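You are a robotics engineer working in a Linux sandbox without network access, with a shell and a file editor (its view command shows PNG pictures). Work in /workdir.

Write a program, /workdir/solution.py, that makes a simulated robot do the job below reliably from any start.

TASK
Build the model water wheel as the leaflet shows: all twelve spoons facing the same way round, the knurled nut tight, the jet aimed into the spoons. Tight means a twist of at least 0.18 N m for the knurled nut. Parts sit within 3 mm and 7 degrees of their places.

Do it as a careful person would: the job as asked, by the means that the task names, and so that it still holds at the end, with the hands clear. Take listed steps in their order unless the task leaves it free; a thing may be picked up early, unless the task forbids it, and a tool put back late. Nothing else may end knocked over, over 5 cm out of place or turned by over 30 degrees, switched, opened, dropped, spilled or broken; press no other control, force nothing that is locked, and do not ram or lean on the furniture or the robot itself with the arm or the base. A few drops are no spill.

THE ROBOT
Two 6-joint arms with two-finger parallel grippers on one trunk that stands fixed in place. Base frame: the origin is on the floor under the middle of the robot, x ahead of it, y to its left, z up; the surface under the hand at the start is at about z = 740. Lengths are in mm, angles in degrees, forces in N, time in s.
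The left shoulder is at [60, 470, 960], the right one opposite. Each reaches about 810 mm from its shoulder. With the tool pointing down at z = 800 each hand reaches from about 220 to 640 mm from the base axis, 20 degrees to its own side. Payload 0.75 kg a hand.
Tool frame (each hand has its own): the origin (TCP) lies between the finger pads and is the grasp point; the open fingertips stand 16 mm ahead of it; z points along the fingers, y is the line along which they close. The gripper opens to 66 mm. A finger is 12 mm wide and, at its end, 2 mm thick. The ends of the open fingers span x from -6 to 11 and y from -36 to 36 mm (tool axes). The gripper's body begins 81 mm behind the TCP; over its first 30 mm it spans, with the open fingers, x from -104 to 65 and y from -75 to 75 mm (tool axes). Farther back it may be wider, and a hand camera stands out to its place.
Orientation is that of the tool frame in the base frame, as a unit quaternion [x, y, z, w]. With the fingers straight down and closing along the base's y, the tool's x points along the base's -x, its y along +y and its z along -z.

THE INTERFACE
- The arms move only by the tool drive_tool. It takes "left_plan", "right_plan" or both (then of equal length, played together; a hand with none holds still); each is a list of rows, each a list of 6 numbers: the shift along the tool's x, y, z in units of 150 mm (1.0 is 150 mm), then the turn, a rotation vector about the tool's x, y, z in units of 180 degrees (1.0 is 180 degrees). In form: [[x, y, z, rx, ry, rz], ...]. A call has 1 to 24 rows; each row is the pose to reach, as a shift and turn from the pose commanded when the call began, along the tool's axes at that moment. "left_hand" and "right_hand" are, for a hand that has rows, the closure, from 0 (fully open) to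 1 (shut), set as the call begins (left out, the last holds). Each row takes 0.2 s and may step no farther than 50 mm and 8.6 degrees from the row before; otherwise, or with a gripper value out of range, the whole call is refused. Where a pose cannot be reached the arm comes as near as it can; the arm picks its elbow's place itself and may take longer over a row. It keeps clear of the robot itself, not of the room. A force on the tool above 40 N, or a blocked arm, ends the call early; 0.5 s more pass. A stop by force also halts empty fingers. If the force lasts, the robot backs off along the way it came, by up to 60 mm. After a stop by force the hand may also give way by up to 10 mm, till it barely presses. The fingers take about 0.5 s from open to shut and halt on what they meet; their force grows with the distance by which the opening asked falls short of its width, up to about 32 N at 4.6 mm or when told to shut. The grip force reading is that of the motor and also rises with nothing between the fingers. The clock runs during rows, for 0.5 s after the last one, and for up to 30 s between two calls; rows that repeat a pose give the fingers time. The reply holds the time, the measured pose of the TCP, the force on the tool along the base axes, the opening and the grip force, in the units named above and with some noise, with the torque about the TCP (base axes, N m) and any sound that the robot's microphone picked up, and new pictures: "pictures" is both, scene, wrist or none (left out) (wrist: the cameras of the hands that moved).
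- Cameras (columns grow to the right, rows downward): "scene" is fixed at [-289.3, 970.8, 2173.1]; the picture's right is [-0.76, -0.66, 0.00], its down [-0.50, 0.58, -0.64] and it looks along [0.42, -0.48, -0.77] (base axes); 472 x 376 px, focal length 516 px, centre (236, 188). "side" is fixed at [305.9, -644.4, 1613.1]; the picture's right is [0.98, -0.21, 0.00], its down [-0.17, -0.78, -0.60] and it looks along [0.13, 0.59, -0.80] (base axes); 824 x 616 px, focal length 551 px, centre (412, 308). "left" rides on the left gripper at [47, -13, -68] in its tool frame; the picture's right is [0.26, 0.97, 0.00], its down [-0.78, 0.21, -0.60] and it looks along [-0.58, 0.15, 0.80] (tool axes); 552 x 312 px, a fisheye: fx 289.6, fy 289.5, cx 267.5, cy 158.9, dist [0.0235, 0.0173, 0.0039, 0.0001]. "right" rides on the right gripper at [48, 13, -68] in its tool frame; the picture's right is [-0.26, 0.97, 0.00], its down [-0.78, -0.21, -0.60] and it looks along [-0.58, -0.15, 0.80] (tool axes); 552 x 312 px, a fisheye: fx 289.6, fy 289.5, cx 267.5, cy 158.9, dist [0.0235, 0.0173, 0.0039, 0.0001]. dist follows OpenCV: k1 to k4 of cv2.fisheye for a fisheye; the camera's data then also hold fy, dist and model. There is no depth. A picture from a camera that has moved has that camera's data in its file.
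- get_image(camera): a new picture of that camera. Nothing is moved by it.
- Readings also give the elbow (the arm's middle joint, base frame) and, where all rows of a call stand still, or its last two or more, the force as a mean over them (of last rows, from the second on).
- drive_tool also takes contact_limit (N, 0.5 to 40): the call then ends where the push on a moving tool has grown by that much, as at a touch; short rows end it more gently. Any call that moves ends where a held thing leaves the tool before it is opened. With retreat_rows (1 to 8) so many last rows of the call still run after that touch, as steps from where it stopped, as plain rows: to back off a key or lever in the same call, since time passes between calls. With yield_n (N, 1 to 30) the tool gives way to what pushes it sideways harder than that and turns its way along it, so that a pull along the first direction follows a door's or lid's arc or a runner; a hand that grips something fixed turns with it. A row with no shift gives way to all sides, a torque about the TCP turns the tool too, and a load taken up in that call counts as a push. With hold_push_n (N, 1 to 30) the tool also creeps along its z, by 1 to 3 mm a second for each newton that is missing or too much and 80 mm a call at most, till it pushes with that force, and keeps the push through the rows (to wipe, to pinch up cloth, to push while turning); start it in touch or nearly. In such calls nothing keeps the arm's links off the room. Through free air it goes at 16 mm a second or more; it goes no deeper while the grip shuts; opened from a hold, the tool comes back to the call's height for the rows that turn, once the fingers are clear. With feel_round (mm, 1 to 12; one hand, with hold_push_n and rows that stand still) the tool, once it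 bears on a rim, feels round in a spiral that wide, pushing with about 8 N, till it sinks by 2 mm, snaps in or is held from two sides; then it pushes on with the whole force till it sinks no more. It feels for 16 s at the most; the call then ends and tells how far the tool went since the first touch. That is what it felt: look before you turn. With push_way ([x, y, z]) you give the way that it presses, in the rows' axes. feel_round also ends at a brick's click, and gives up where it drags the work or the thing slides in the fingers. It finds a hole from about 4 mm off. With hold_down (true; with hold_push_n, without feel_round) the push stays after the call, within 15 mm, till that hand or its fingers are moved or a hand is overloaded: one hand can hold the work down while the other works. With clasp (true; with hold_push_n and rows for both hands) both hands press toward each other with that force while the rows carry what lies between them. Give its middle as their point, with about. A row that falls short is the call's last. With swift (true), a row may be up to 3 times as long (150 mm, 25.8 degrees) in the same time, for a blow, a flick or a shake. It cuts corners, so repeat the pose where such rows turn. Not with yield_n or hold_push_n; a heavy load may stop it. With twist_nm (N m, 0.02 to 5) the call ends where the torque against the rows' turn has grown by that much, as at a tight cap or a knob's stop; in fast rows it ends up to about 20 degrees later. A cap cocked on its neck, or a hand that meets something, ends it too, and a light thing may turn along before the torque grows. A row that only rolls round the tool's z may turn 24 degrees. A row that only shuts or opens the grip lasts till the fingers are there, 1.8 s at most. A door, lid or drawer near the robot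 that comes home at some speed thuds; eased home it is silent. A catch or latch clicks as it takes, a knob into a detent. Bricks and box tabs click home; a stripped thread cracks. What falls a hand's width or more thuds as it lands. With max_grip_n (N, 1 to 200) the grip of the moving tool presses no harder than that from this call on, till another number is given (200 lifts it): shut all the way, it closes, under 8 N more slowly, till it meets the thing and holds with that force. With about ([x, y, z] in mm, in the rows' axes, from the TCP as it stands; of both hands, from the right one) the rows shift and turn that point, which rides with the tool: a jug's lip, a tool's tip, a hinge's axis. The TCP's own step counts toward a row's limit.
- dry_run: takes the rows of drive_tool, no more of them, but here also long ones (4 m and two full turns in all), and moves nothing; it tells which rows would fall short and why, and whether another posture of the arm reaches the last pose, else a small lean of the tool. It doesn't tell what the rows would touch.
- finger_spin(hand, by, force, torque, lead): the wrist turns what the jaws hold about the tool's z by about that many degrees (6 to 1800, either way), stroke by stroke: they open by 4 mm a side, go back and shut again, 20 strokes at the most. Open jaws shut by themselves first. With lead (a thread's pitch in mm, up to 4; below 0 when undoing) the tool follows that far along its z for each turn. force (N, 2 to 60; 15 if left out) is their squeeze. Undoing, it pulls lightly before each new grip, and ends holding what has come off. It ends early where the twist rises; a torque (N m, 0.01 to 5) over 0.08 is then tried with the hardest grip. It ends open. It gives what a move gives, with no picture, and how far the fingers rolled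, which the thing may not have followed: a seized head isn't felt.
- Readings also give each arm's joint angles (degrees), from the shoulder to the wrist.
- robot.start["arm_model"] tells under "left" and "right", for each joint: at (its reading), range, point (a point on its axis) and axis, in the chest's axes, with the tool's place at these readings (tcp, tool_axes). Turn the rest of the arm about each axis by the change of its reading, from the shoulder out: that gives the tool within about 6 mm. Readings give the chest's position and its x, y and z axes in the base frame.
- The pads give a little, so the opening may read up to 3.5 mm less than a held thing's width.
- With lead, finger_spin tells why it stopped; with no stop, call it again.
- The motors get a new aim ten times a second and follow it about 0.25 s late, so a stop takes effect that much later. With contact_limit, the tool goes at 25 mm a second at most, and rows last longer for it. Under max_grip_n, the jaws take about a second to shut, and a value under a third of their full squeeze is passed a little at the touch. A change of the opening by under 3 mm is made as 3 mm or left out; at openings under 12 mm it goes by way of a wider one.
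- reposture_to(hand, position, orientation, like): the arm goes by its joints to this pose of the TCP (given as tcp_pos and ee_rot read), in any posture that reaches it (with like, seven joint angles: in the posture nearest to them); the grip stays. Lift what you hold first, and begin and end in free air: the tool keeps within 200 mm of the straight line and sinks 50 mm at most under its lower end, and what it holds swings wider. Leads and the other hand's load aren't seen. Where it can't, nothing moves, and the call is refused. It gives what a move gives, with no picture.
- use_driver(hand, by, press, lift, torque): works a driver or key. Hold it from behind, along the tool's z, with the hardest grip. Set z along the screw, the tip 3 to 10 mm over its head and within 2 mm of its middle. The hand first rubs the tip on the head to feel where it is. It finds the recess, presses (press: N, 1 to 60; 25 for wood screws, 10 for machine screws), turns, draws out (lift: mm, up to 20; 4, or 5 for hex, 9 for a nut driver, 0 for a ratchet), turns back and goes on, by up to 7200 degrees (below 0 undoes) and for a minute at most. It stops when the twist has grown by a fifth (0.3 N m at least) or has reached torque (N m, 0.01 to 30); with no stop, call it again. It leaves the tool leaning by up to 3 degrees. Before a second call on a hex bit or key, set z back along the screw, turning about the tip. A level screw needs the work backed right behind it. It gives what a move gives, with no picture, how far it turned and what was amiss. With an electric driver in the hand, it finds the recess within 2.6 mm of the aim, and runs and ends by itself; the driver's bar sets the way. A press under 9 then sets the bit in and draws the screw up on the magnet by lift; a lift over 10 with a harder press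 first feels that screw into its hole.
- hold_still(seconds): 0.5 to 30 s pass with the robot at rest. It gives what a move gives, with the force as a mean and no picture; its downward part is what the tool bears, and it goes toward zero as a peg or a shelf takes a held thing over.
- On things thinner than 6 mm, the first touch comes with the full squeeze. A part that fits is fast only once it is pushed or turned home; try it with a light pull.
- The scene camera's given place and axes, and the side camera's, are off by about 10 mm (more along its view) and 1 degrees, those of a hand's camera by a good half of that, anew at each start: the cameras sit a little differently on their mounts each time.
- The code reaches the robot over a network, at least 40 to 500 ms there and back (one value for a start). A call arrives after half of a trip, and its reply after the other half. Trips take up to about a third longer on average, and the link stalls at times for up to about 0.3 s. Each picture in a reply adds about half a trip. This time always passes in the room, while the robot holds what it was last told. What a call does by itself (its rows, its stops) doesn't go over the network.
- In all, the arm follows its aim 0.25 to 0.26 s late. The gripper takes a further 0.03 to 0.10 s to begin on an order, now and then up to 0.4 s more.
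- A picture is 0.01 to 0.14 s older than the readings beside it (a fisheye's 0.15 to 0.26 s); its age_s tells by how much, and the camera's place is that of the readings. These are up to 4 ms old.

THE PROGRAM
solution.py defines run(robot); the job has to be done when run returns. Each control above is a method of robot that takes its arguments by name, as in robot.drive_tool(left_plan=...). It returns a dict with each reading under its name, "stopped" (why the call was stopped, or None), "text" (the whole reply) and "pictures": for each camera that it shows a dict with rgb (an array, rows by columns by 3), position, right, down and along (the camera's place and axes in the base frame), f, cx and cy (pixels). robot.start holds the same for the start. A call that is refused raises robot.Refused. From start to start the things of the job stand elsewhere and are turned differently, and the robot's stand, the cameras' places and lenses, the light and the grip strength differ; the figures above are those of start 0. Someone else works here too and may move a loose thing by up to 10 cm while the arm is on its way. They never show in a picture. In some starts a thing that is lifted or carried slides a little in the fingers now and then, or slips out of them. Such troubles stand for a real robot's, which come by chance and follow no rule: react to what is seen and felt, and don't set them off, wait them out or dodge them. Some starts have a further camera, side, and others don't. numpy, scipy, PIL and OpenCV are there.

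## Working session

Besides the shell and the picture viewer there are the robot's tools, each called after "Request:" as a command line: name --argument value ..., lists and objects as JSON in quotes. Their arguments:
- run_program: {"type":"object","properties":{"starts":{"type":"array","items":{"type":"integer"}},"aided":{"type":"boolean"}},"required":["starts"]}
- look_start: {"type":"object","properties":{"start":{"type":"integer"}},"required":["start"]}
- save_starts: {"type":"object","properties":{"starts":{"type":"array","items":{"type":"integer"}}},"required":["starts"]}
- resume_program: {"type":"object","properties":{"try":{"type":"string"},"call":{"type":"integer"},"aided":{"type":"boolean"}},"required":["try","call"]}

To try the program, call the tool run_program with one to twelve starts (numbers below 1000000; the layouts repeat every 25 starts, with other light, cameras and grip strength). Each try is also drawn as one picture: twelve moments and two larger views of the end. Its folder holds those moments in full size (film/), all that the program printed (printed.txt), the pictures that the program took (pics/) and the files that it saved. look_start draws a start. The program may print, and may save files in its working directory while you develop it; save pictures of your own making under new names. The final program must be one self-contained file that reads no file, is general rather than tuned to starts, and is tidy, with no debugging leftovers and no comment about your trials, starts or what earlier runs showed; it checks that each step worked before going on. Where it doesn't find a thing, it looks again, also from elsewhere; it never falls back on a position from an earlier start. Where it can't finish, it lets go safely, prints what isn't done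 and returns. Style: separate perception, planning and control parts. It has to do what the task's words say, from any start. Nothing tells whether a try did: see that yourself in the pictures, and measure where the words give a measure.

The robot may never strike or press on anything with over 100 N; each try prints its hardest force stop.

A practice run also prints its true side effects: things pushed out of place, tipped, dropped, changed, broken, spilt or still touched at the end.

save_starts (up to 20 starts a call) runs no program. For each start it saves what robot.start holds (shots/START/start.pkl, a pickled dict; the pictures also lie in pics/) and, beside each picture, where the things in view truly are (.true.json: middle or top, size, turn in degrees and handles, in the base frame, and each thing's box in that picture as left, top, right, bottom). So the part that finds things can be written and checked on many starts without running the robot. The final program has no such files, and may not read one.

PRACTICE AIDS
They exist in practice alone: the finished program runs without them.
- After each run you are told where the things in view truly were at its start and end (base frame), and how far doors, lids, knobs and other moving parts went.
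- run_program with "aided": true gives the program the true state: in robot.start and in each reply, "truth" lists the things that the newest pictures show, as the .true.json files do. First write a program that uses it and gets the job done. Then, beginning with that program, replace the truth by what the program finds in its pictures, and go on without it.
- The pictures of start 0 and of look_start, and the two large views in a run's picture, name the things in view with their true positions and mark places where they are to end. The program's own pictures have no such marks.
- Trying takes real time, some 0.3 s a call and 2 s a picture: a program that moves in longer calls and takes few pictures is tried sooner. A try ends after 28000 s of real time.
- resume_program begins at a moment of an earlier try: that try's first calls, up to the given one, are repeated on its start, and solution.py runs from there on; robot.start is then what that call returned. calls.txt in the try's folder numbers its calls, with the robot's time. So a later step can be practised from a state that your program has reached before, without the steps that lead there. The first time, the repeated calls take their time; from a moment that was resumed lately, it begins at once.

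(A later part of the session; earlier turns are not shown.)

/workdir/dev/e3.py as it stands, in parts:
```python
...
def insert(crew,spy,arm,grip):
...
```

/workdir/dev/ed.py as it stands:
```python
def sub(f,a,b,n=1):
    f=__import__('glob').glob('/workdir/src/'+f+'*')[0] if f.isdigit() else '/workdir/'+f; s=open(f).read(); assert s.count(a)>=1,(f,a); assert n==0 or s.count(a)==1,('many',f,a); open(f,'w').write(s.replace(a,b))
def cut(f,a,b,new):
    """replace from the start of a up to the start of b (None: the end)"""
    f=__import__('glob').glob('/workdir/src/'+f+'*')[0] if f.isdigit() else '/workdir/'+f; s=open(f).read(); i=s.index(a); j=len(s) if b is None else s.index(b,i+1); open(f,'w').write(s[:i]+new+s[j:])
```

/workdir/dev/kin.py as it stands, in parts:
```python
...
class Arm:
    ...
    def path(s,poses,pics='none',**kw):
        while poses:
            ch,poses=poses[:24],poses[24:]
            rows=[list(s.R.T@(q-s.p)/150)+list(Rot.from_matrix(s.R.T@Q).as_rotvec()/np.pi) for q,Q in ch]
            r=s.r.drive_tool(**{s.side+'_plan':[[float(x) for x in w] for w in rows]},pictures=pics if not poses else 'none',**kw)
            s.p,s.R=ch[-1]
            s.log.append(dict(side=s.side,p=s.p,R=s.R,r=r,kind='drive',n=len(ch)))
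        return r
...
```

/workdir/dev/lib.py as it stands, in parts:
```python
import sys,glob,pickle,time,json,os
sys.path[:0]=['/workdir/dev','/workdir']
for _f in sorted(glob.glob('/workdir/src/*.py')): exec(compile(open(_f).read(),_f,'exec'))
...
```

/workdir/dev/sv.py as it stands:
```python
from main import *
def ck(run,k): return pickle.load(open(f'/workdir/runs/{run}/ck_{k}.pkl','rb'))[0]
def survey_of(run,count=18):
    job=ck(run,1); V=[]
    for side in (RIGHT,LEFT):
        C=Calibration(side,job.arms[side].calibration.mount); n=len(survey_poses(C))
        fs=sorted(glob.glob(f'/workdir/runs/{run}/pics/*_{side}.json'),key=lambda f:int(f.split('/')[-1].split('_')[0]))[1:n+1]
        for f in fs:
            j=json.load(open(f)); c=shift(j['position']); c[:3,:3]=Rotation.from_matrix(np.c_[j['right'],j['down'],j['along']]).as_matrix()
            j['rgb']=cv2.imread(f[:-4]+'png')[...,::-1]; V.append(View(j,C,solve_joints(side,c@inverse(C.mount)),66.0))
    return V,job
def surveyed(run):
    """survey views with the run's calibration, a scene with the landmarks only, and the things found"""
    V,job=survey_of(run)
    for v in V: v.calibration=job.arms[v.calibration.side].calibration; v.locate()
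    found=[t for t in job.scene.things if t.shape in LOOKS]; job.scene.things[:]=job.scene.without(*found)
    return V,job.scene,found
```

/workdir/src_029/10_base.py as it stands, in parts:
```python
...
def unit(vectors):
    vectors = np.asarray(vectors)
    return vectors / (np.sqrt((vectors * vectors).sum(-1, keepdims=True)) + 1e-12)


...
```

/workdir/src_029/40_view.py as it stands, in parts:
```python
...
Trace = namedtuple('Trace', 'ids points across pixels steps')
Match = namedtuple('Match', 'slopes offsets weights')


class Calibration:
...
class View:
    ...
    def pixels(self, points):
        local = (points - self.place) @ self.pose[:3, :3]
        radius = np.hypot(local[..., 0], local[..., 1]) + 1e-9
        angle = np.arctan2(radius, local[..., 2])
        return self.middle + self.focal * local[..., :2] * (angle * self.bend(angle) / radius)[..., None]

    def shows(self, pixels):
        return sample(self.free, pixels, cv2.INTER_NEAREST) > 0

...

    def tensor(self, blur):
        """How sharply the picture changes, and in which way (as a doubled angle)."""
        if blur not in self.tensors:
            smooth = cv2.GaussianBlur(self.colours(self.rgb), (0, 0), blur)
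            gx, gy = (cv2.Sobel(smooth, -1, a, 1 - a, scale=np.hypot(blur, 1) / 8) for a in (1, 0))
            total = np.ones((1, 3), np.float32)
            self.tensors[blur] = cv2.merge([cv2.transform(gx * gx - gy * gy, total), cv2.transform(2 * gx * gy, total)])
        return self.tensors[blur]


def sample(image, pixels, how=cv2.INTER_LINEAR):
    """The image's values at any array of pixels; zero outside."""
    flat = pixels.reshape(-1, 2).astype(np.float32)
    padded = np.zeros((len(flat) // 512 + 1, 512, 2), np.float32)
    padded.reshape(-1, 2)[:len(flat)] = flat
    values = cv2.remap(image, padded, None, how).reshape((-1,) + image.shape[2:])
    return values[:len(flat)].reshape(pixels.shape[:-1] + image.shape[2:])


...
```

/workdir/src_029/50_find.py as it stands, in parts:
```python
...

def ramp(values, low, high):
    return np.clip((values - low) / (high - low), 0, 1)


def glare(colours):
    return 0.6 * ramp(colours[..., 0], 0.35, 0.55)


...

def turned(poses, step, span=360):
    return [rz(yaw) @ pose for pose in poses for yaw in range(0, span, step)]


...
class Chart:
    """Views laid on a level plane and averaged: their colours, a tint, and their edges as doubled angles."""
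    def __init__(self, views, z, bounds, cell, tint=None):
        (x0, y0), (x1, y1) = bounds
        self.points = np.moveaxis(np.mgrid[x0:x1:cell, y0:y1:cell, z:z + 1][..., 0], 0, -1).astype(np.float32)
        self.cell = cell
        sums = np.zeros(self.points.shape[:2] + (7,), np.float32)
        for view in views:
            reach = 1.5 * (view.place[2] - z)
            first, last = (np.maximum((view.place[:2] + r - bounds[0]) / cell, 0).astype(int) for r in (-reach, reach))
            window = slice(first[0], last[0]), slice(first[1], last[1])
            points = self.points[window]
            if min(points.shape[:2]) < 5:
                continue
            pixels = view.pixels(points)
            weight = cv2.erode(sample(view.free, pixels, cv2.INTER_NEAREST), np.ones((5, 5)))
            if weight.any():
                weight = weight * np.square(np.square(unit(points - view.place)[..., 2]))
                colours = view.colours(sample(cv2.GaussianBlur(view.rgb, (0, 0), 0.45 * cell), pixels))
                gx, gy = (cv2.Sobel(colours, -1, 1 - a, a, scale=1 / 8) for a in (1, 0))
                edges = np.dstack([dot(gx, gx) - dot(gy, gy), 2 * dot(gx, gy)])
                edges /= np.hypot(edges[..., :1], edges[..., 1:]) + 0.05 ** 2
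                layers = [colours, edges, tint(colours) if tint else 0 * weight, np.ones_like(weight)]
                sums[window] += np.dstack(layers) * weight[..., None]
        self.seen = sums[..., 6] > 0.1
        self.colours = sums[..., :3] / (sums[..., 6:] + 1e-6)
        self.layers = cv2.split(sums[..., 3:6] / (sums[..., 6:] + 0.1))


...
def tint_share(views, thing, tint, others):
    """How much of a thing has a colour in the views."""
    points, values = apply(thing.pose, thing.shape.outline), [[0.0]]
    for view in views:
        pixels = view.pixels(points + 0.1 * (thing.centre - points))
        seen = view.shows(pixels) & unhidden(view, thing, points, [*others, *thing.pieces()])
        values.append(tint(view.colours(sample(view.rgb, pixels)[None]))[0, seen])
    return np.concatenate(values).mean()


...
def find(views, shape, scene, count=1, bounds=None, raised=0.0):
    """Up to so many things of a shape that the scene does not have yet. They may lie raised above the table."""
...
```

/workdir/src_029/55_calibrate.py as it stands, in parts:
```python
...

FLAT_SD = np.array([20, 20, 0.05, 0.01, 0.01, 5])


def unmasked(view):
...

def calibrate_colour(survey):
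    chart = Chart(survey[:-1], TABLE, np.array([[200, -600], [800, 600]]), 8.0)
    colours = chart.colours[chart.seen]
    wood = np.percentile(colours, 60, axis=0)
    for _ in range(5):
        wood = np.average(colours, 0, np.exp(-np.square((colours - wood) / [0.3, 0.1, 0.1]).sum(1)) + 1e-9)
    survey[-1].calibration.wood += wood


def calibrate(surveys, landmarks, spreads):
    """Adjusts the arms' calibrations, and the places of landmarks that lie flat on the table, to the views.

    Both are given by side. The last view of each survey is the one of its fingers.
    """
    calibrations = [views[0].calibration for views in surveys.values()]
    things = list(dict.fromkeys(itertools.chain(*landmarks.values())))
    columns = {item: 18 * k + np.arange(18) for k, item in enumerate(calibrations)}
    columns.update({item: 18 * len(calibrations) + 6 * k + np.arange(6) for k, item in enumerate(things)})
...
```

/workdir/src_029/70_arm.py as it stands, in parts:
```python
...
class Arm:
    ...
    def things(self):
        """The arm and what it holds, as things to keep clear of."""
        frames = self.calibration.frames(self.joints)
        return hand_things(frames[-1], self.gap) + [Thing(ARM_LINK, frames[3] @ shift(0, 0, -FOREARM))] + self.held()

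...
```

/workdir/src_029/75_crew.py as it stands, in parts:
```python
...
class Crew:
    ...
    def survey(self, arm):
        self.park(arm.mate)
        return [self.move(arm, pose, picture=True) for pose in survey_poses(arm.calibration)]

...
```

```bash
cd /workdir && cat dev/ed.py dev/rf.py && grep -n "tint\|colours(" src/*.py | grep -v "^src/50" && cat src/38_scene.py src/60_space.py
```

```text
def sub(f,a,b,n=1):
    f=__import__('glob').glob('/workdir/src/'+f+'*')[0] if f.isdigit() else '/workdir/'+f; s=open(f).read(); assert s.count(a)>=1,(f,a); assert n==0 or s.count(a)==1,('many',f,a); open(f,'w').write(s.replace(a,b))
def cut(f,a,b,new):
    """replace from the start of a up to the start of b (None: the end)"""
    f=__import__('glob').glob('/workdir/src/'+f+'*')[0] if f.isdigit() else '/workdir/'+f; s=open(f).read(); i=s.index(a); j=len(s) if b is None else s.index(b,i+1); open(f,'w').write(s[:i]+new+s[j:])
from main import *
@cache
def index(run,side):
    fs=sorted(glob.glob(f'/workdir/runs/{run}/pics/*_{side}.json'),key=lambda f:int(f.split('/')[-1].split('_')[0])); J=[json.load(open(f)) for f in fs]
    return fs,np.array([[*j['position'],*np.multiply(j['along'],100)] for j in J])
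@cache
def clock(run):
    fs=sorted(glob.glob(f'/workdir/runs/{run}/pics/*.json'),key=lambda f:int(f.split('/')[-1].split('_')[0])); N=[int(f.split('/')[-1].split('_')[0]) for f in fs]
    n=max(int(f.split('/')[-1][1:5]) for f in glob.glob(f'/workdir/runs/{run}/o*.jpg')); return [0,n],[0,max(N)]
def restore(run,v):
    if v.rgb is None:
        fs,P=index(run,v.calibration.side); c=tool_pose(v.calibration.side,v.joints)@v.calibration.mount
        d=np.linalg.norm(P-np.r_[c[:3,3],100*c[:3,2]],axis=1); N=np.array([int(f.split('/')[-1].split('_')[0]) for f in fs])
        k=np.argmin(d+0.02*abs(N-np.interp(v.n,*clock(run)))); v.file=fs[k][:-4]+'png'
        v.rgb=np.ascontiguousarray(cv2.imread(v.file)[...,::-1]); v.locate()
    return v
def refits(run,test=lambda n,tag,thing:True):
    f=open(f'/workdir/runs/{run}/refits.pkl','rb')
    while True:
        try: n,tag,views,thing,sd,others,pivot,fd=pickle.load(f)
        except EOFError: return
        if test(n,tag,thing): yield n,tag,[restore(run,v) for v in views],thing,sd,others,pivot,fd
import importlib.util
def raw(name,file):
    import ast
    t=ast.parse(open(glob.glob(f'/workdir/src/{file}*')[0]).read()); d=[x for x in t.body if getattr(x,'name','')==name]
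    exec(compile(ast.Module(d,[]),name,'exec'),vars(lib)); return getattr(lib,name)
for _n in ('refit','refit_loose','refit_held','either_way','refit_seated','refit_base','filled_slots'): globals()[_n]=raw(_n,'58')
src/40_view.py:93:    def colours(self, rgb):
src/40_view.py:101:            smooth = cv2.GaussianBlur(self.colours(self.rgb), (0, 0), blur)
src/55_calibrate.py:56:    colours = [cv2.GaussianBlur(view.colours(view.rgb)[..., 1:], (0, 0), 2) for view in views]
src/58_check.py:142:        likeness = edges.mean() + 0.7 * tint_share(views, paddle, brass, [hub, *paddles])
# ----------------------------------------------------------------------------------------------------------------
# The scene
# ----------------------------------------------------------------------------------------------------------------

# The part of the table that the arms reach, and the top edge of the counter at its right end; from the mats' middle.
TABLE_EDGES = np.array([[-215.0, -612.0], [400.0, 612.0]])
COUNTER_SIDE, COUNTER_TOP = -630.0, 880.0


class Trouble(Exception):
    """A step did not go as it should."""


class Astray(Trouble):
    """A thing is not where the scene has it."""

    def __init__(self, thing, message):
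        super().__init__(message)
        self.thing = thing


class Thing:
    """A shape at a pose.

    merit says how well the pictures bore it out, base is the thing on which it is seated, and riders are things
    (in its own frame) that are taken as one with it.
    """

    def __init__(self, shape, pose, base=None, riders=()):
        self.shape, self.pose, self.base, self.riders, self.merit = shape, pose, base, riders, 1.0

    def at(self, pose):
        return Thing(self.shape, pose, riders=self.riders)

    def pieces(self):
        return [self] + [rider.at(self.pose @ rider.pose) for rider in self.riders]

    @property
    def place(self):
        return self.pose[:3, 3]

    @property
    def centre(self):
        return apply(self.pose, self.shape.centre)


def distances_to(things, points):
    """How far points are from the nearest of the things, up to FIELD_REACH."""
    flat = points.reshape(-1, 3)
    gaps, (x, y, z) = np.full(len(flat), FIELD_REACH), np.ascontiguousarray(flat.T)
    for thing in things:
        centre = thing.centre
        reach = abs(thing.pose[:3, :3]) @ (thing.shape.high - thing.shape.low) / 2 + FIELD_REACH
        near = np.flatnonzero(abs(z - centre[2]) < reach[2])
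        near = near[(abs(x[near] - centre[0]) < reach[0]) & (abs(y[near] - centre[1]) < reach[1])]
        if len(near):
            gaps[near] = np.minimum(gaps[near], thing.shape.distances(apply(inverse(thing.pose), flat[near])))
    return gaps.reshape(points.shape[:-1])


class Scene:
    """What is known of the table. Till it has been surveyed, the hands stay above all that may be on it.

    middle is the point between the two mats, and leaflet is the pose of the leaflet's foot.
    """

    def __init__(self):
        self.things = []
        self.floor = TABLE + AXLE_TOP + 5
        self.middle, self.leaflet = np.array([400.0, -40.0]), shift(575, -40, TABLE)

    def furnish(self, rack, tray, stand, leaflet):
        self.things += [rack, tray, stand]
        self.floor, self.middle, self.leaflet = TABLE, (rack.place + tray.place)[:2] / 2, leaflet.pose

    @property
    def bounds(self):
        return self.middle + TABLE_EDGES

    @property
    def stand(self):
        return self.all(STAND)[0]

    def all(self, shape):
        return [thing for thing in self.things if thing.shape is shape]

    def loose(self, shape):
        return [thing for thing in self.all(shape) if thing.base is None]

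    def seated(self, shape):
        return [thing for thing in self.all(shape) if thing.base is not None]

    def without(self, *things):
        return [thing for thing in self.things if thing not in things]

    def at_place(self, shape, pose):
        """The things of a shape, seated or loose, that take up the place of one at a pose."""
        centre = apply(pose, shape.centre)
        return [thing for thing in self.all(shape) if np.linalg.norm(thing.centre - centre) < 15]

    def set_place(self, shape, pose, *things):
        """Notes what things of a shape there are at a place."""
        self.things[:] = self.without(*self.at_place(shape, pose)) + list(things)

    def on_wheel(self, thing):
        offset = thing.centre - self.stand.place
        return np.linalg.norm(offset[:2]) < 110 and offset[2] > BOSS_TOP

    def borne_by(self, base):
        """All that is seated on a thing, or on what is seated on it."""
        own = [thing for thing in self.things if thing.base is base]
        return own + [thing for one in own for thing in self.borne_by(one)]

    def laden(self, base):
        """A copy of a thing, with all that it bears as its riders."""
        riders = [thing.at(inverse(base.pose) @ thing.pose) for thing in self.borne_by(base)]
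        return Thing(base.shape, base.pose, riders=riders)

    def move(self, base, pose):
        """Moves a thing, and all that it bears."""
        move = pose @ inverse(base.pose)
        for thing in self.borne_by(base):
            thing.pose = move @ thing.pose
        base.pose = pose

    def move_base(self, base, pose):
        """Moves the stand, or the hub and the stand with it."""
        self.move(self.stand, shift(pose[:3, 3] - base.place) @ self.stand.pose)
        self.move(base, pose)

    def off_leaflet(self, points):
        """How far points are from the space in which the leaflet leans."""
        local = apply(inverse(self.leaflet @ LEAFLET_FACE), points)
        return np.maximum(-local[..., 0], abs(local[..., 1]) - LEAFLET_WIDTH / 2) - 6

    def room(self, points, things):
        """How far points are from the furniture, the robot's body, the leaflet and some things."""
        x, y, z = np.moveaxis(points, -1, 0)
        beside = y - self.middle[1] - COUNTER_SIDE
        counter = np.maximum(beside, z - COUNTER_TOP + np.minimum(beside + 60, 0))
        platform = np.maximum(x - 196, z - 848)
        shoulders = np.maximum.reduce([x - 174, abs(abs(y) - SHOULDERS[LEFT][1]) - 112, z - 915])
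        fixtures = np.minimum.reduce([z - self.floor, counter, platform, shoulders, self.off_leaflet(points)])
        return np.minimum(fixtures, distances_to(things, points))
# ----------------------------------------------------------------------------------------------------------------
# Planning: free space and routes
# ----------------------------------------------------------------------------------------------------------------

TRAVEL = np.array([9.0, 9.0, 7.0, 3.5, 4.0, 1.6])
ROUTE_ROOM = 12.0


def hand_points(gap):
    return np.r_[finger_points(gap), PALM.points]


def hand_things(tool, gap):
    return [Thing(PALM, tool)] + [Thing(FINGER, tool @ pose) for pose in finger_poses(gap)]


def travel(a, b):
    """About how far (mm) the hand goes between two sets of joint angles."""
    return np.linalg.norm((b - a) * TRAVEL, axis=-1)


def plan_route(scene, arm, goal, things):
    """Joint angles, from one to the next of which the arm can go straight, ending at the goal; or None."""
    points, start = arm.points(), arm.joints

    def room(path):
        return scene.room(apply_each([arm.calibration.tool(joints) for joints in path], points), things).min(1)

    ends = np.minimum(room([start, goal]) - 1.5, ROUTE_ROOM)

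    def free(a, b):
        path = np.linspace(a, b, int(travel(a, b) / 14) + 2)
        needed = np.minimum(ends[0] + 0.1 * travel(start, path), ends[1] + 0.1 * travel(goal, path))
        return all((room(path[k::4]) >= np.minimum(needed[k::4], ROUTE_ROOM)).all() for k in range(min(4, len(path))))

    def escapes(joints):
        pose = arm.calibration.tool(joints)
        back = unit((SHOULDERS[arm.side] - pose[:3, 3]) * [1, 1, 0])
        poses = [shift(UP * up + back * inward) @ pose
                 for up, inward in ((50, 0), (50, 50), (110, 30), (110, 110), (0, 90))]
        vias = arm.calibration.rough_joints(poses + [shift(UP * 60) @ pose @ shift(0, 0, -60), pose @ shift(0, 0, -70)])
        return [joints] + [via for via in vias if joint_room(via) > 0 and free(joints, via)]

    if free(start, goal):
        return [goal]
    pairs = sorted(itertools.product(escapes(start), escapes(goal)),
                   key=lambda pair: travel(start, pair[0]) + travel(*pair) + travel(pair[1], goal))
    for first, last in pairs[1:]:
        if free(first, last):
            return [first, last, goal]
    for swing, reach in itertools.product((0, -20, 20), ((-5, 95), (-30, 115), (10, 65))):
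        for first, last in pairs[::3]:
            middle = (first + last) / 2
            middle[:3] = middle[0] + swing * INWARD[arm.side], *reach
            if free(first, middle) and free(middle, last):
                return [first, middle, last, goal]
    return None


def sight_line(calibration):
    """The direction (in the tool's frame) of the middle of what the camera sees beside the fingers."""
    return unit([-0.38, -0.1 * calibration.eye[1, 3] / 13, 0.92])


def viewpoint(calibration, point, height, lean, roll, veer=0.0):
    """The tool's pose from which its camera, so high above a point, looks at it."""
    turn = pointing(bearing_of(calibration.side, point) + veer, lean, roll)
    sight = turn[:3, :3] @ sight_line(calibration)
    return shift(point + sight * height / min(sight[2], -0.4)) @ turn @ shift(-calibration.eye[:3, 3])


def viewpoints(scene, arm, point, height, count, things):
    """Free poses, one after the other, from which the camera sees a point from different sides."""
    calibration = arm.calibration
    poses = np.array([viewpoint(calibration, point, height, lean, roll, veer) for lean, roll, veer in itertools.product(
        (-15, 0, 15, 30, 45), (-165, -120, -80, -40, 0, 40, 80, 120, 165), (-40, 0, 40))])
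    joints = calibration.rough_joints(poses)
    sights = unit((poses @ calibration.eye)[:, :3, 3] - point)
    costs = np.where((joint_room(joints) > 5) & (sights[:, 2] > 0.65), 3 * (1 - sights[:, 2]), np.inf)
    found, before = [], arm.joints
    while len(found) < count and np.isfinite(costs).any():
        best = np.argmin(costs + np.nan_to_num(travel(before, joints)) / 500)
        costs[best] = np.inf
        if scene.room(apply(poses[best], arm.points()), things).min() > ROUTE_ROOM:
            found.append(poses[best])
            before = joints[best]
            costs += 2 * np.exp(-np.square(sights - sights[best]).sum(1) / 0.25)
    return found


def survey_poses(calibration):
    """Poses from which the camera sees its half of the table twice over, with the wrist turned every way."""
    side, foot = calibration.side, shift(SHOULDERS[calibration.side] * [1, 1, 0])
    stops = [(-14, 300, -12, 0), (-10, 470, 0, 0), (0, 620, 15, 10), (25, 630, 10, -20), (48, 660, 18, 0),
             (30, 470, -10, 15), (40, 320, -15, -10), (57, 500, 10, 85), (42, 480, 20, 95), (26, 400, 0, 90),
             (10, 420, 10, 80), (-8, 290, 12, 160), (-2, 450, 30, 165), (14, 570, 35, 165), (30, 400, 25, 165),
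             (48, 580, 35, 160), (38, 560, 15, -100), (6, 440, 10, -90)]
    return [viewpoint(calibration, apply(foot @ rz(INWARD[side] * bearing), [reach, 0, TABLE]), 250, lean,
                      INWARD[side] * roll) for bearing, reach, lean, roll in stops]
```

Request:
save_starts --starts '[900,901,902,903,904,905,906,907,908,909,910,911,912,913,914,915,916,917,918,919]'

```text
shots/900: start.pkl, pics/000_scene.true.json, pics/000_right.true.json, pics/000_left.true.json, pics/000_side.true.json
shots/901: start.pkl, pics/000_scene.true.json, pics/000_right.true.json, pics/000_left.true.json, pics/000_side.true.json
shots/902: start.pkl, pics/000_scene.true.json, pics/000_right.true.json, pics/000_left.true.json, pics/000_side.true.json
shots/903: start.pkl, pics/000_scene.true.json, pics/000_right.true.json, pics/000_left.true.json, pics/000_side.true.json
shots/904: start.pkl, pics/000_scene.true.json, pics/000_right.true.json, pics/000_left.true.json, pics/000_side.true.json
shots/905: start.pkl, pics/000_scene.true.json, pics/000_right.true.json, pics/000_left.true.json, pics/000_side.true.json
shots/906: start.pkl, pics/000_scene.true.json, pics/000_right.true.json, pics/000_left.true.json, pics/000_side.true.json
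shots/907: start.pkl, pics/000_scene.true.json, pics/000_right.true.json, pics/000_left.true.json, pics/000_side.true.json
shots/908: start.pkl, pics/000_scene.true.json, pics/000_right.true.json, pics/000_left.true.json, pics/000_side.true.json
shots/909: start.pkl, pics/000_scene.true.json, pics/000_right.true.json, pics/000_left.true.json, pics/000_side.true.json
shots/910: start.pkl, pics/000_scene.true.json, pics/000_right.true.json, pics/000_left.true.json, pics/000_side.true.json
shots/911: start.pkl, pics/000_scene.true.json, pics/000_right.true.json, pics/000_left.true.json, pics/000_side.true.json
shots/912: start.pkl, pics/000_scene.true.json, pics/000_right.true.json, pics/000_left.true.json, pics/000_side.true.json
shots/913: start.pkl, pics/000_scene.true.json, pics/000_right.true.json, pics/000_left.true.json, pics/000_side.true.json
shots/914: start.pkl, pics/000_scene.true.json, pics/000_right.true.json, pics/000_left.true.json, pics/000_side.true.json
shots/915: start.pkl, pics/000_scene.true.json, pics/000_right.true.json, pics/000_left.true.json, pics/000_side.true.json
shots/916: start.pkl, pics/000_scene.true.json, pics/000_right.true.json, pics/000_left.true.json, pics/000_side.true.json
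shots/917: start.pkl, pics/000_scene.true.json, pics/000_right.true.json, pics/000_left.true.json, pics/000_side.true.json
shots/918: start.pkl, pics/000_scene.true.json, pics/000_right.true.json, pics/000_left.true.json, pics/000_side.true.json
shots/919: start.pkl, pics/000_scene.true.json, pics/000_right.true.json, pics/000_left.true.json, pics/000_side.true.json
```

Request:
save_starts --starts '[920,921,922,923,924,925,926,927,928,929,930,931,932,933,934,935,936,937,938,939]'

```text
shots/920: start.pkl, pics/000_scene.true.json, pics/000_right.true.json, pics/000_left.true.json, pics/000_side.true.json
shots/921: start.pkl, pics/000_scene.true.json, pics/000_right.true.json, pics/000_left.true.json, pics/000_side.true.json
shots/922: start.pkl, pics/000_scene.true.json, pics/000_right.true.json, pics/000_left.true.json, pics/000_side.true.json
shots/923: start.pkl, pics/000_scene.true.json, pics/000_right.true.json, pics/000_left.true.json, pics/000_side.true.json
shots/924: start.pkl, pics/000_scene.true.json, pics/000_right.true.json, pics/000_left.true.json, pics/000_side.true.json
shots/925: start.pkl, pics/000_scene.true.json, pics/000_right.true.json, pics/000_left.true.json, pics/000_side.true.json
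shots/926: start.pkl, pics/000_scene.true.json, pics/000_right.true.json, pics/000_left.true.json, pics/000_side.true.json
shots/927: start.pkl, pics/000_scene.true.json, pics/000_right.true.json, pics/000_left.true.json, pics/000_side.true.json
shots/928: start.pkl, pics/000_scene.true.json, pics/000_right.true.json, pics/000_left.true.json, pics/000_side.true.json
shots/929: start.pkl, pics/000_scene.true.json, pics/000_right.true.json, pics/000_left.true.json, pics/000_side.true.json
shots/930: start.pkl, pics/000_scene.true.json, pics/000_right.true.json, pics/000_left.true.json, pics/000_side.true.json
shots/931: start.pkl, pics/000_scene.true.json, pics/000_right.true.json, pics/000_left.true.json, pics/000_side.true.json
shots/932: start.pkl, pics/000_scene.true.json, pics/000_right.true.json, pics/000_left.true.json, pics/000_side.true.json
shots/933: start.pkl, pics/000_scene.true.json, pics/000_right.true.json, pics/000_left.true.json, pics/000_side.true.json
shots/934: start.pkl, pics/000_scene.true.json, pics/000_right.true.json, pics/000_left.true.json, pics/000_side.true.json
shots/935: start.pkl, pics/000_scene.true.json, pics/000_right.true.json, pics/000_left.true.json, pics/000_side.true.json
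shots/936: start.pkl, pics/000_scene.true.json, pics/000_right.true.json, pics/000_left.true.json, pics/000_side.true.json
shots/937: start.pkl, pics/000_scene.true.json, pics/000_right.true.json, pics/000_left.true.json, pics/000_side.true.json
shots/938: start.pkl, pics/000_scene.true.json, pics/000_right.true.json, pics/000_left.true.json, pics/000_side.true.json
shots/939: start.pkl, pics/000_scene.true.json, pics/000_right.true.json, pics/000_left.true.json, pics/000_side.true.json
```

```bash
cd /workdir && cat > dev/t54.py <<'E'
import glob,cv2,numpy as np
R=[]
for d in glob.glob('/workdir/shots/*')+glob.glob('/workdir/runs/02[49]_*'):
    for side in ('left','right'):
        f=f'{d}/pics/000_{side}.png'; im=cv2.imread(f)
        if im is None: continue
        g=im[...,1].astype(np.float32); fing=np.median(g[270:,20:100]); 
        noise=np.median(abs(g-cv2.GaussianBlur(g,(0,0),1)))
        sharp=np.percentile(abs(cv2.Laplacian(cv2.GaussianBlur(g,(0,0),0.7),-1)),99.5)/np.percentile(abs(cv2.Sobel(cv2.GaussianBlur(g,(0,0),3),-1,1,0)),99.5)
        R.append((np.percentile(g[:140],60),fing,noise,sharp,f))
print(len(R))
A=np.array([r[:4] for r in R]); print(np.percentile(A,[0,2,10,50,90,98,100],axis=0).round(2))
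pick=[R[k] for k in [*np.argsort(A[:,0])[[0,1,2,-3,-2,-1]],*np.argsort(A[:,2])[-3:],*np.argsort(A[:,3])[:3]]]
T=[]
for r in pick:
    im=cv2.imread(r[4]); cv2.putText(im,r[4].split('/')[3]+r[4][-9:-4],(5,20),0,0.7,(0,255,255),2); T.append(im)
cv2.imwrite('/workdir/v/a.png',np.vstack([np.hstack(T[i:i+3]) for i in range(0,12,3)]))
E
python3 dev/t54.py
```

```text
188
[[7.6000e+01 1.2000e+01 5.6000e-01 1.6000e-01]
 [8.3740e+01 1.5000e+01 6.2000e-01 1.8000e-01]
 [9.3700e+01 2.1000e+01 6.9000e-01 2.1000e-01]
 [1.1950e+02 3.7000e+01 9.8000e-01 2.9000e-01]
 [1.5330e+02 1.0715e+02 1.5100e+00 3.8000e-01]
 [1.7978e+02 1.5352e+02 1.6500e+00 4.1000e-01]
 [2.3700e+02 2.0100e+02 1.7700e+00 4.3000e-01]]
```

View /workdir/v/a.png

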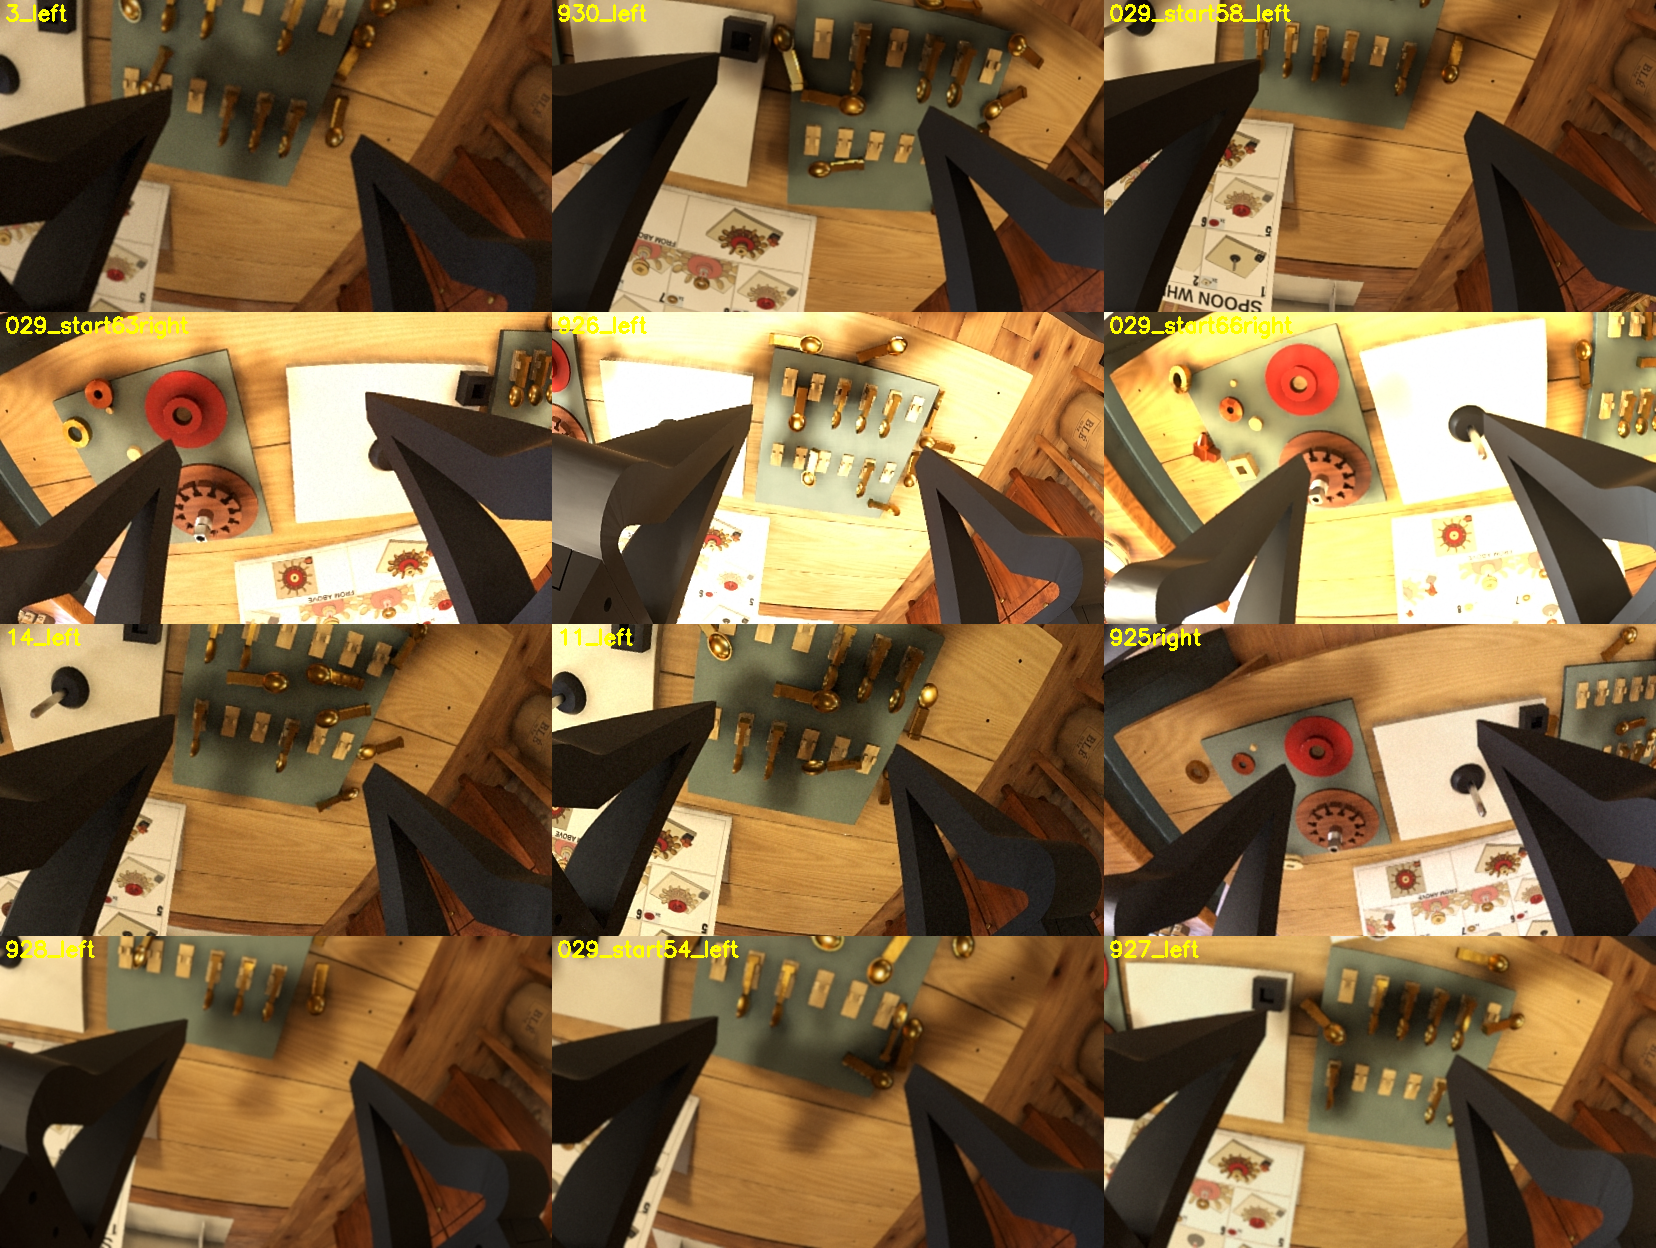

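```bash
cd /workdir && cat > /tmp/e1.py <<'E'
import sys; sys.path.insert(0,'/workdir/dev')
from ed import *
sub('40',"""Match = namedtuple('Match', 'slopes offsets weights')
""","""Match = namedtuple('Match', 'slopes offsets weights')
Colour = namedtuple('Colour', 'light red yellow burnt')
""")
sub('40',"""    def tensor(self, blur):""","""    def tinted(self, rgb, tint):
        \"\"\"How much some pixels have a tint. Those that are burnt are too bright to show their true hue.\"\"\"
        return tint(Colour(*np.moveaxis(self.colours(rgb), -1, 0), ramp(rgb[..., 1].astype(np.float32), 205, 230)))

    def tensor(self, blur):""")
sub('40',"""def sample(image""","""def ramp(values, low, high):
    return np.clip((values - low) / (high - low), 0, 1)


def sample(image""")
cut('50',"def ramp(","def turned(",'''def glare(colour):
    return 0.6 * ramp(colour.light, 0.35, 0.55)


def brass(colour):
    return np.maximum(ramp(colour.yellow, 0.02, 0.16) * ramp(colour.red, 0.55, 0.35), glare(colour))


def copper(colour):
    return np.maximum(ramp(colour.red, 0.15, 0.4) * ramp(colour.yellow, -0.3, -0.15), 0.7 * glare(colour))


def red_paint(colour):
    return ramp(colour.red, 0.35, 0.7) * ramp(colour.yellow, 0.0, -0.15)


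def dark_wood(colour):
    return ramp(colour.red, 0.0, 0.15) * ramp(colour.red, 0.7, 0.5) * ramp(colour.yellow, 0.05, -0.05)


def pale_wood(colour):
    light, red, yellow, burnt = colour
    hue = ramp(red, -0.02, -0.12) * ramp(red, -0.45, -0.35) * ramp(yellow, -0.3, -0.22) * ramp(yellow, 0.08, 0.0)
    return np.maximum(hue * ramp(light, -0.45, -0.15), 0.8 * burnt * ramp(yellow, -0.05, -0.15))


''')
sub('50',"""                colours = view.colours(sample(cv2.GaussianBlur(view.rgb, (0, 0), 0.45 * cell), pixels))
""","""                rgb = sample(cv2.GaussianBlur(view.rgb, (0, 0), 0.45 * cell), pixels)
                colours = view.colours(rgb)
""")
sub('50',"tint(colours) if tint else","view.tinted(rgb, tint) if tint else")
sub('50',"values.append(tint(view.colours(sample(view.rgb, pixels)[None]))[0, seen])","values.append(view.tinted(sample(view.rgb, pixels)[None], tint)[0, seen])")
cut('55',"def calibrate_colour","def calibrate(",'''def commonest(colours, start):
    """The colour, near a start, round which most of some colours gather."""
    for _ in range(8):
        start = np.average(colours, 0, np.exp(-np.square((colours - start) / [0.3, 0.1, 0.1]).sum(1)) + 1e-9)
    return start


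def calibrate_colour(survey):
    """Finds the table's colour. Its hue is taken from where the pictures are not overexposed."""
    views, grid = survey[:-1], np.mgrid[200:800:8, -600:600:8, TABLE:TABLE + 1].reshape(3, -1).T
    seen = [view.pixels(grid[unit(view.place - grid)[:, 2] > 0.7]) for view in views]
    rgb = np.concatenate([sample(view.rgb, pixels)[view.shows(pixels)] for view, pixels in zip(views, seen)])
    colours = views[0].colours(rgb[None])[0]
    unclipped = colours[rgb.max(1) < 215]
    wood = commonest(colours, np.percentile(colours, 60, axis=0))
    wood[1:] = commonest(unclipped, np.r_[np.percentile(unclipped[:, 0], 80), WOOD_HUE])[1:]
    survey[-1].calibration.wood += wood


''')
sub('55',"FLAT_SD = np.array([20, 20, 0.05, 0.01, 0.01, 5])\n","FLAT_SD = np.array([20, 20, 0.05, 0.01, 0.01, 5])\nWOOD_HUE = (0.5, 0.47)\n")
E
python3 /tmp/e1.py; grep -n "\.colours\b[^(]" src/*.py; grep -n "wood" src/*.py | grep -v "_wood"; cat > dev/t55.py <<'E'
"""t55.py gain runs...: colour calibration + find on saved surveys (pictures scaled by gain)"""
import os; os.chdir('/tmp')
from sv import *
import main; main.log=lambda *a:None
gain=float(sys.argv[1])
for run in sys.argv[2:]:
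    V,sc,found=surveyed(run); t=time.time(); out=[]
    for v in V: v.rgb=np.uint8(np.clip(v.rgb*gain,0,255))
    for side in (RIGHT,LEFT):
        vs=[v for v in V if v.calibration.side==side]; C=vs[0].calibration; old=C.wood.copy(); C.wood[:]=0; calibrate_colour(vs+vs[:1]); out+=[old,C.wood]
    for shape in LOOKS: sc.things+=find(V,shape,sc,SLOTS if shape is SPOON else 1)
    def d(t): return min([np.linalg.norm(t.centre-o.centre) for o in found if o.shape is t.shape],default=999)
    print(run,*out,' '.join(f'{t.shape.name[:3]}{t.merit:.2f}'+'!'*int(d(t)>6) for t in sc.things[3:] if t.shape is not SPOON),len(sc.all(SPOON)),f'{min(t.merit for t in sc.all(SPOON)):.2f}','!'*sum(d(t)>6 for t in sc.all(SPOON)),f'{time.time()-t:.0f}s',flush=True)
E
cd dev; export OMP_NUM_THREADS=1 OPENBLAS_NUM_THREADS=1; (python3 t55.py 1 029_start{66,61,63,54,51,57,58,59} > /tmp/o1 2>&1 &  python3 t55.py 1 024_start{39,40,42,43} 029_start{69,71,73,74} > /tmp/o2 2>&1; wait); cat /tmp/o1 /tmp/o2
```

```text
src/50_find.py:84:        self.colours = sums[..., :3] / (sums[..., 6:] + 1e-6)
src/40_view.py:14:    The errors are those of the six joints, a step of the shoulder, and a step of the camera on its mount. wood is
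src/40_view.py:23:        self.wood = np.zeros(3, np.float32)
src/40_view.py:95:        """Brightness, red over green and green over blue, as logarithms, and less those of the table's wood."""
src/40_view.py:97:        return cv2.transform(np.log(rgb.astype(np.float32) + 18), mix) - self.calibration.wood
src/55_calibrate.py:90:    wood = commonest(colours, np.percentile(colours, 60, axis=0))
src/55_calibrate.py:91:    wood[1:] = commonest(unclipped, np.r_[np.percentile(unclipped[:, 0], 80), WOOD_HUE])[1:]
src/55_calibrate.py:92:    survey[-1].calibration.wood += wood
029_start66 [5.48 0.03 0.39] [5.48 0.53 0.46] [5.05 0.49 0.5 ] [5.1  0.51 0.5 ] hub0.85 cov1.00 was1.00 noz0.85 pul0.84! nut1.10! 12 0.86  24s
029_start61 [5.2  0.48 0.47] [5.2  0.62 0.51] [5.18 0.4  0.48] [5.27 0.55 0.55] hub0.89 cov1.06 was0.96 noz0.95 pul0.86 nut0.94 12 0.71  23s
029_start63 [5.22 0.47 0.45] [5.23 0.64 0.46] [5.22 0.46 0.46] [5.28 0.69 0.53] hub0.91 cov1.05 was1.03 noz0.99 nut1.05 12 0.87  20s
029_start54 [4.96 0.51 0.47] [4.98 0.52 0.49] [4.98 0.49 0.47] [5.05 0.47 0.47] hub0.94 cov1.07 was1.03 noz1.00 pul0.80 nut1.06 12 0.71  22s
029_start51 [5.03 0.48 0.45] [5.08 0.49 0.46] [5.09 0.49 0.46] [5.19 0.54 0.47] hub0.97 cov1.17 was1.09 noz1.06 pul0.94 nut1.02 12 0.76  24s
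029_start57 [4.94 0.49 0.45] [4.94 0.5  0.47] [4.98 0.52 0.48] [5.03 0.51 0.49] hub0.93 cov1.07 was1.08 noz1.00 pul0.97 nut0.98 12 0.74  22s
029_start58 [4.98 0.5  0.46] [4.99 0.52 0.48] [4.88 0.53 0.5 ] [4.96 0.5  0.49] hub0.95 cov1.13 was1.15 noz0.92 pul0.97 nut1.08 12 0.79  21s
029_start59 [4.97 0.51 0.47] [4.98 0.52 0.48] [4.96 0.5  0.46] [5.04 0.48 0.46] hub0.92 cov1.09 was0.90 noz0.87 pul0.89 nut0.94 12 0.83  21s
024_start39 [5.2  0.35 0.45] [5.22 0.39 0.46] [5.16 0.42 0.44] [5.23 0.46 0.46] hub0.93 cov1.03 was1.03 noz0.89 pul0.82 nut1.06 12 0.78  25s
024_start40 [5.13 0.44 0.47] [5.14 0.48 0.49] [5.15 0.39 0.46] [5.23 0.42 0.48] hub0.90 cov1.07 was1.05 noz0.92 pul0.82 nut0.93 12 0.80  22s
024_start42 [5.26 0.42 0.46] [5.28 0.63 0.48] [5.21 0.41 0.42] [5.25 0.56 0.48] hub0.86 cov0.92 was0.92 noz0.91 pul0.89 nut0.95 12 0.78 ! 22s
024_start43 [4.86 0.54 0.46] [4.87 0.54 0.47] [5.02 0.54 0.48] [5.05 0.55 0.49] hub0.89 cov1.04 was0.99 noz0.96 pul0.89 nut0.93 12 0.82  25s
029_start69 [5.01 0.53 0.46] [5.06 0.54 0.47] [5.14 0.45 0.44] [5.23 0.51 0.45] hub0.90 cov1.09 was1.07 noz0.88 pul0.98 nut0.96 12 0.84  22s
029_start71 [5.14 0.41 0.46] [5.14 0.45 0.48] [5.17 0.44 0.47] [5.23 0.54 0.5 ] hub0.94 cov1.16 was1.11 noz0.95 pul0.91 nut0.98 12 0.87  22s
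029_start73 [4.99 0.52 0.49] [4.97 0.54 0.51] [5.17 0.54 0.52] [5.18 0.64 0.54] hub0.97 cov1.01 was1.08 noz0.89 pul0.94 nut1.08 12 0.83  20s
029_start74 [5.04 0.52 0.45] [5.07 0.54 0.46] [5.03 0.5  0.47] [5.12 0.5  0.46] hub0.95 cov1.05 was0.89 noz0.87 pul0.91 nut1.07 12 0.73 ! 20s
```

```bash
cd /workdir && cat > /tmp/e2.py <<'E'
import sys; sys.path.insert(0,'/workdir/dev')
from ed import *
cut('55',"def commonest","def calibrate(",'''def calibrate_colour(survey):
    """Finds the table's colour. If it comes out paler than wood is, the pictures are overexposed."""
    chart = Chart(survey[:-1], TABLE, np.array([[200, -600], [800, 600]]), 8.0)
    colours = chart.colours[chart.seen]
    wood = np.percentile(colours, 60, axis=0)
    for _ in range(5):
        wood = np.average(colours, 0, np.exp(-np.square((colours - wood) / [0.3, 0.1, 0.1]).sum(1)) + 1e-9)
    calibration = survey[-1].calibration
    calibration.wood[:] = np.maximum(calibration.wood + wood, PALEST_WOOD)


''')
sub('55',"WOOD_HUE = (0.5, 0.47)","PALEST_WOOD = (0, 0.46, 0.44)")
E
python3 /tmp/e2.py; cd dev; export OMP_NUM_THREADS=1 OPENBLAS_NUM_THREADS=1; (python3 t55.py 1 029_start{66,61,63,54} 024_start{39,40,42} > /tmp/o1 2>&1 &  python3 t55.py 1.6 029_start{51,57,58,59,69,71,73} > /tmp/o2 2>&1; wait); cat /tmp/o1 /tmp/o2
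```

```text
029_start66 [5.48 0.03 0.39] [5.48 0.46 0.44] [5.05 0.49 0.5 ] [5.06 0.49 0.5 ] hub0.85 cov1.01 was1.02 noz0.87 pul0.85! nut1.09! 12 0.87  23s
029_start61 [5.2  0.48 0.47] [5.2  0.48 0.47] [5.18 0.4  0.48] [5.19 0.46 0.48] hub0.87 cov1.06 was0.97 noz0.97 pul0.84 nut0.93 12 0.73  21s
029_start63 [5.22 0.47 0.45] [5.23 0.47 0.45] [5.22 0.46 0.46] [5.23 0.46 0.46] hub0.93 cov1.06 was1.05 noz1.00 nut1.05 12 0.84  21s
029_start54 [4.96 0.51 0.47] [4.96 0.5  0.47] [4.98 0.49 0.47] [4.98 0.49 0.47] hub0.94 cov1.07 was1.04 noz1.01 pul0.80 nut1.07 12 0.72  21s
024_start39 [5.2  0.35 0.45] [5.21 0.46 0.45] [5.16 0.42 0.44] [5.16 0.46 0.44] hub0.90 cov1.03 was1.03 noz0.88 pul0.81 nut1.06 12 0.80  28s
024_start40 [5.13 0.44 0.47] [5.13 0.46 0.47] [5.15 0.39 0.46] [5.15 0.46 0.46] hub0.90 cov1.07 was1.05 noz0.92 pul0.81 nut0.94 12 0.82  21s
024_start42 [5.26 0.42 0.46] [5.26 0.46 0.46] [5.21 0.41 0.42] [5.2  0.46 0.44] hub0.86 cov0.93 was0.94 noz0.93 pul0.86 nut0.95 12 0.75 ! 23s
029_start51 [5.03 0.48 0.45] [5.34 0.46 0.48] [5.09 0.49 0.46] [5.33 0.46 0.47] hub0.95 cov1.14 was1.03 noz1.02 pul0.89 nut1.02 12 0.73  25s
029_start57 [4.94 0.49 0.45] [5.3  0.46 0.48] [4.98 0.52 0.48] [5.32 0.46 0.51] hub0.90 cov1.07 was1.09 noz0.98 pul0.90 nut1.00 12 0.69  23s
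029_start58 [4.98 0.5  0.46] [5.36 0.46 0.49] [4.88 0.53 0.5 ] [5.24 0.46 0.54] hub0.95 cov1.10 was1.15 noz0.88 pul0.91 nut1.03 12 0.73  21s
029_start59 [4.97 0.51 0.47] [5.33 0.46 0.49] [4.96 0.5  0.46] [5.33 0.46 0.5 ] hub0.91 cov1.06 was0.97 noz0.87 pul0.82 nut0.96 12 0.76  22s
029_start69 [5.01 0.53 0.46] [5.34 0.46 0.49] [5.14 0.45 0.44] [5.4  0.46 0.44] hub0.87 cov1.06 pul0.90 nut0.67! 12 0.77  27s
029_start71 [5.14 0.41 0.46] [5.46 0.46 0.44] [5.17 0.44 0.47] [5.46 0.46 0.44] hub0.82 cov1.11 was1.11 pul0.86 nut0.96 12 0.79  23s
029_start73 [4.99 0.52 0.49] [5.35 0.46 0.52] [5.17 0.54 0.52] [5.46 0.46 0.5 ] hub0.94 cov0.95 was1.09 noz0.91 pul0.89 nut1.02 12 0.74  21s
```

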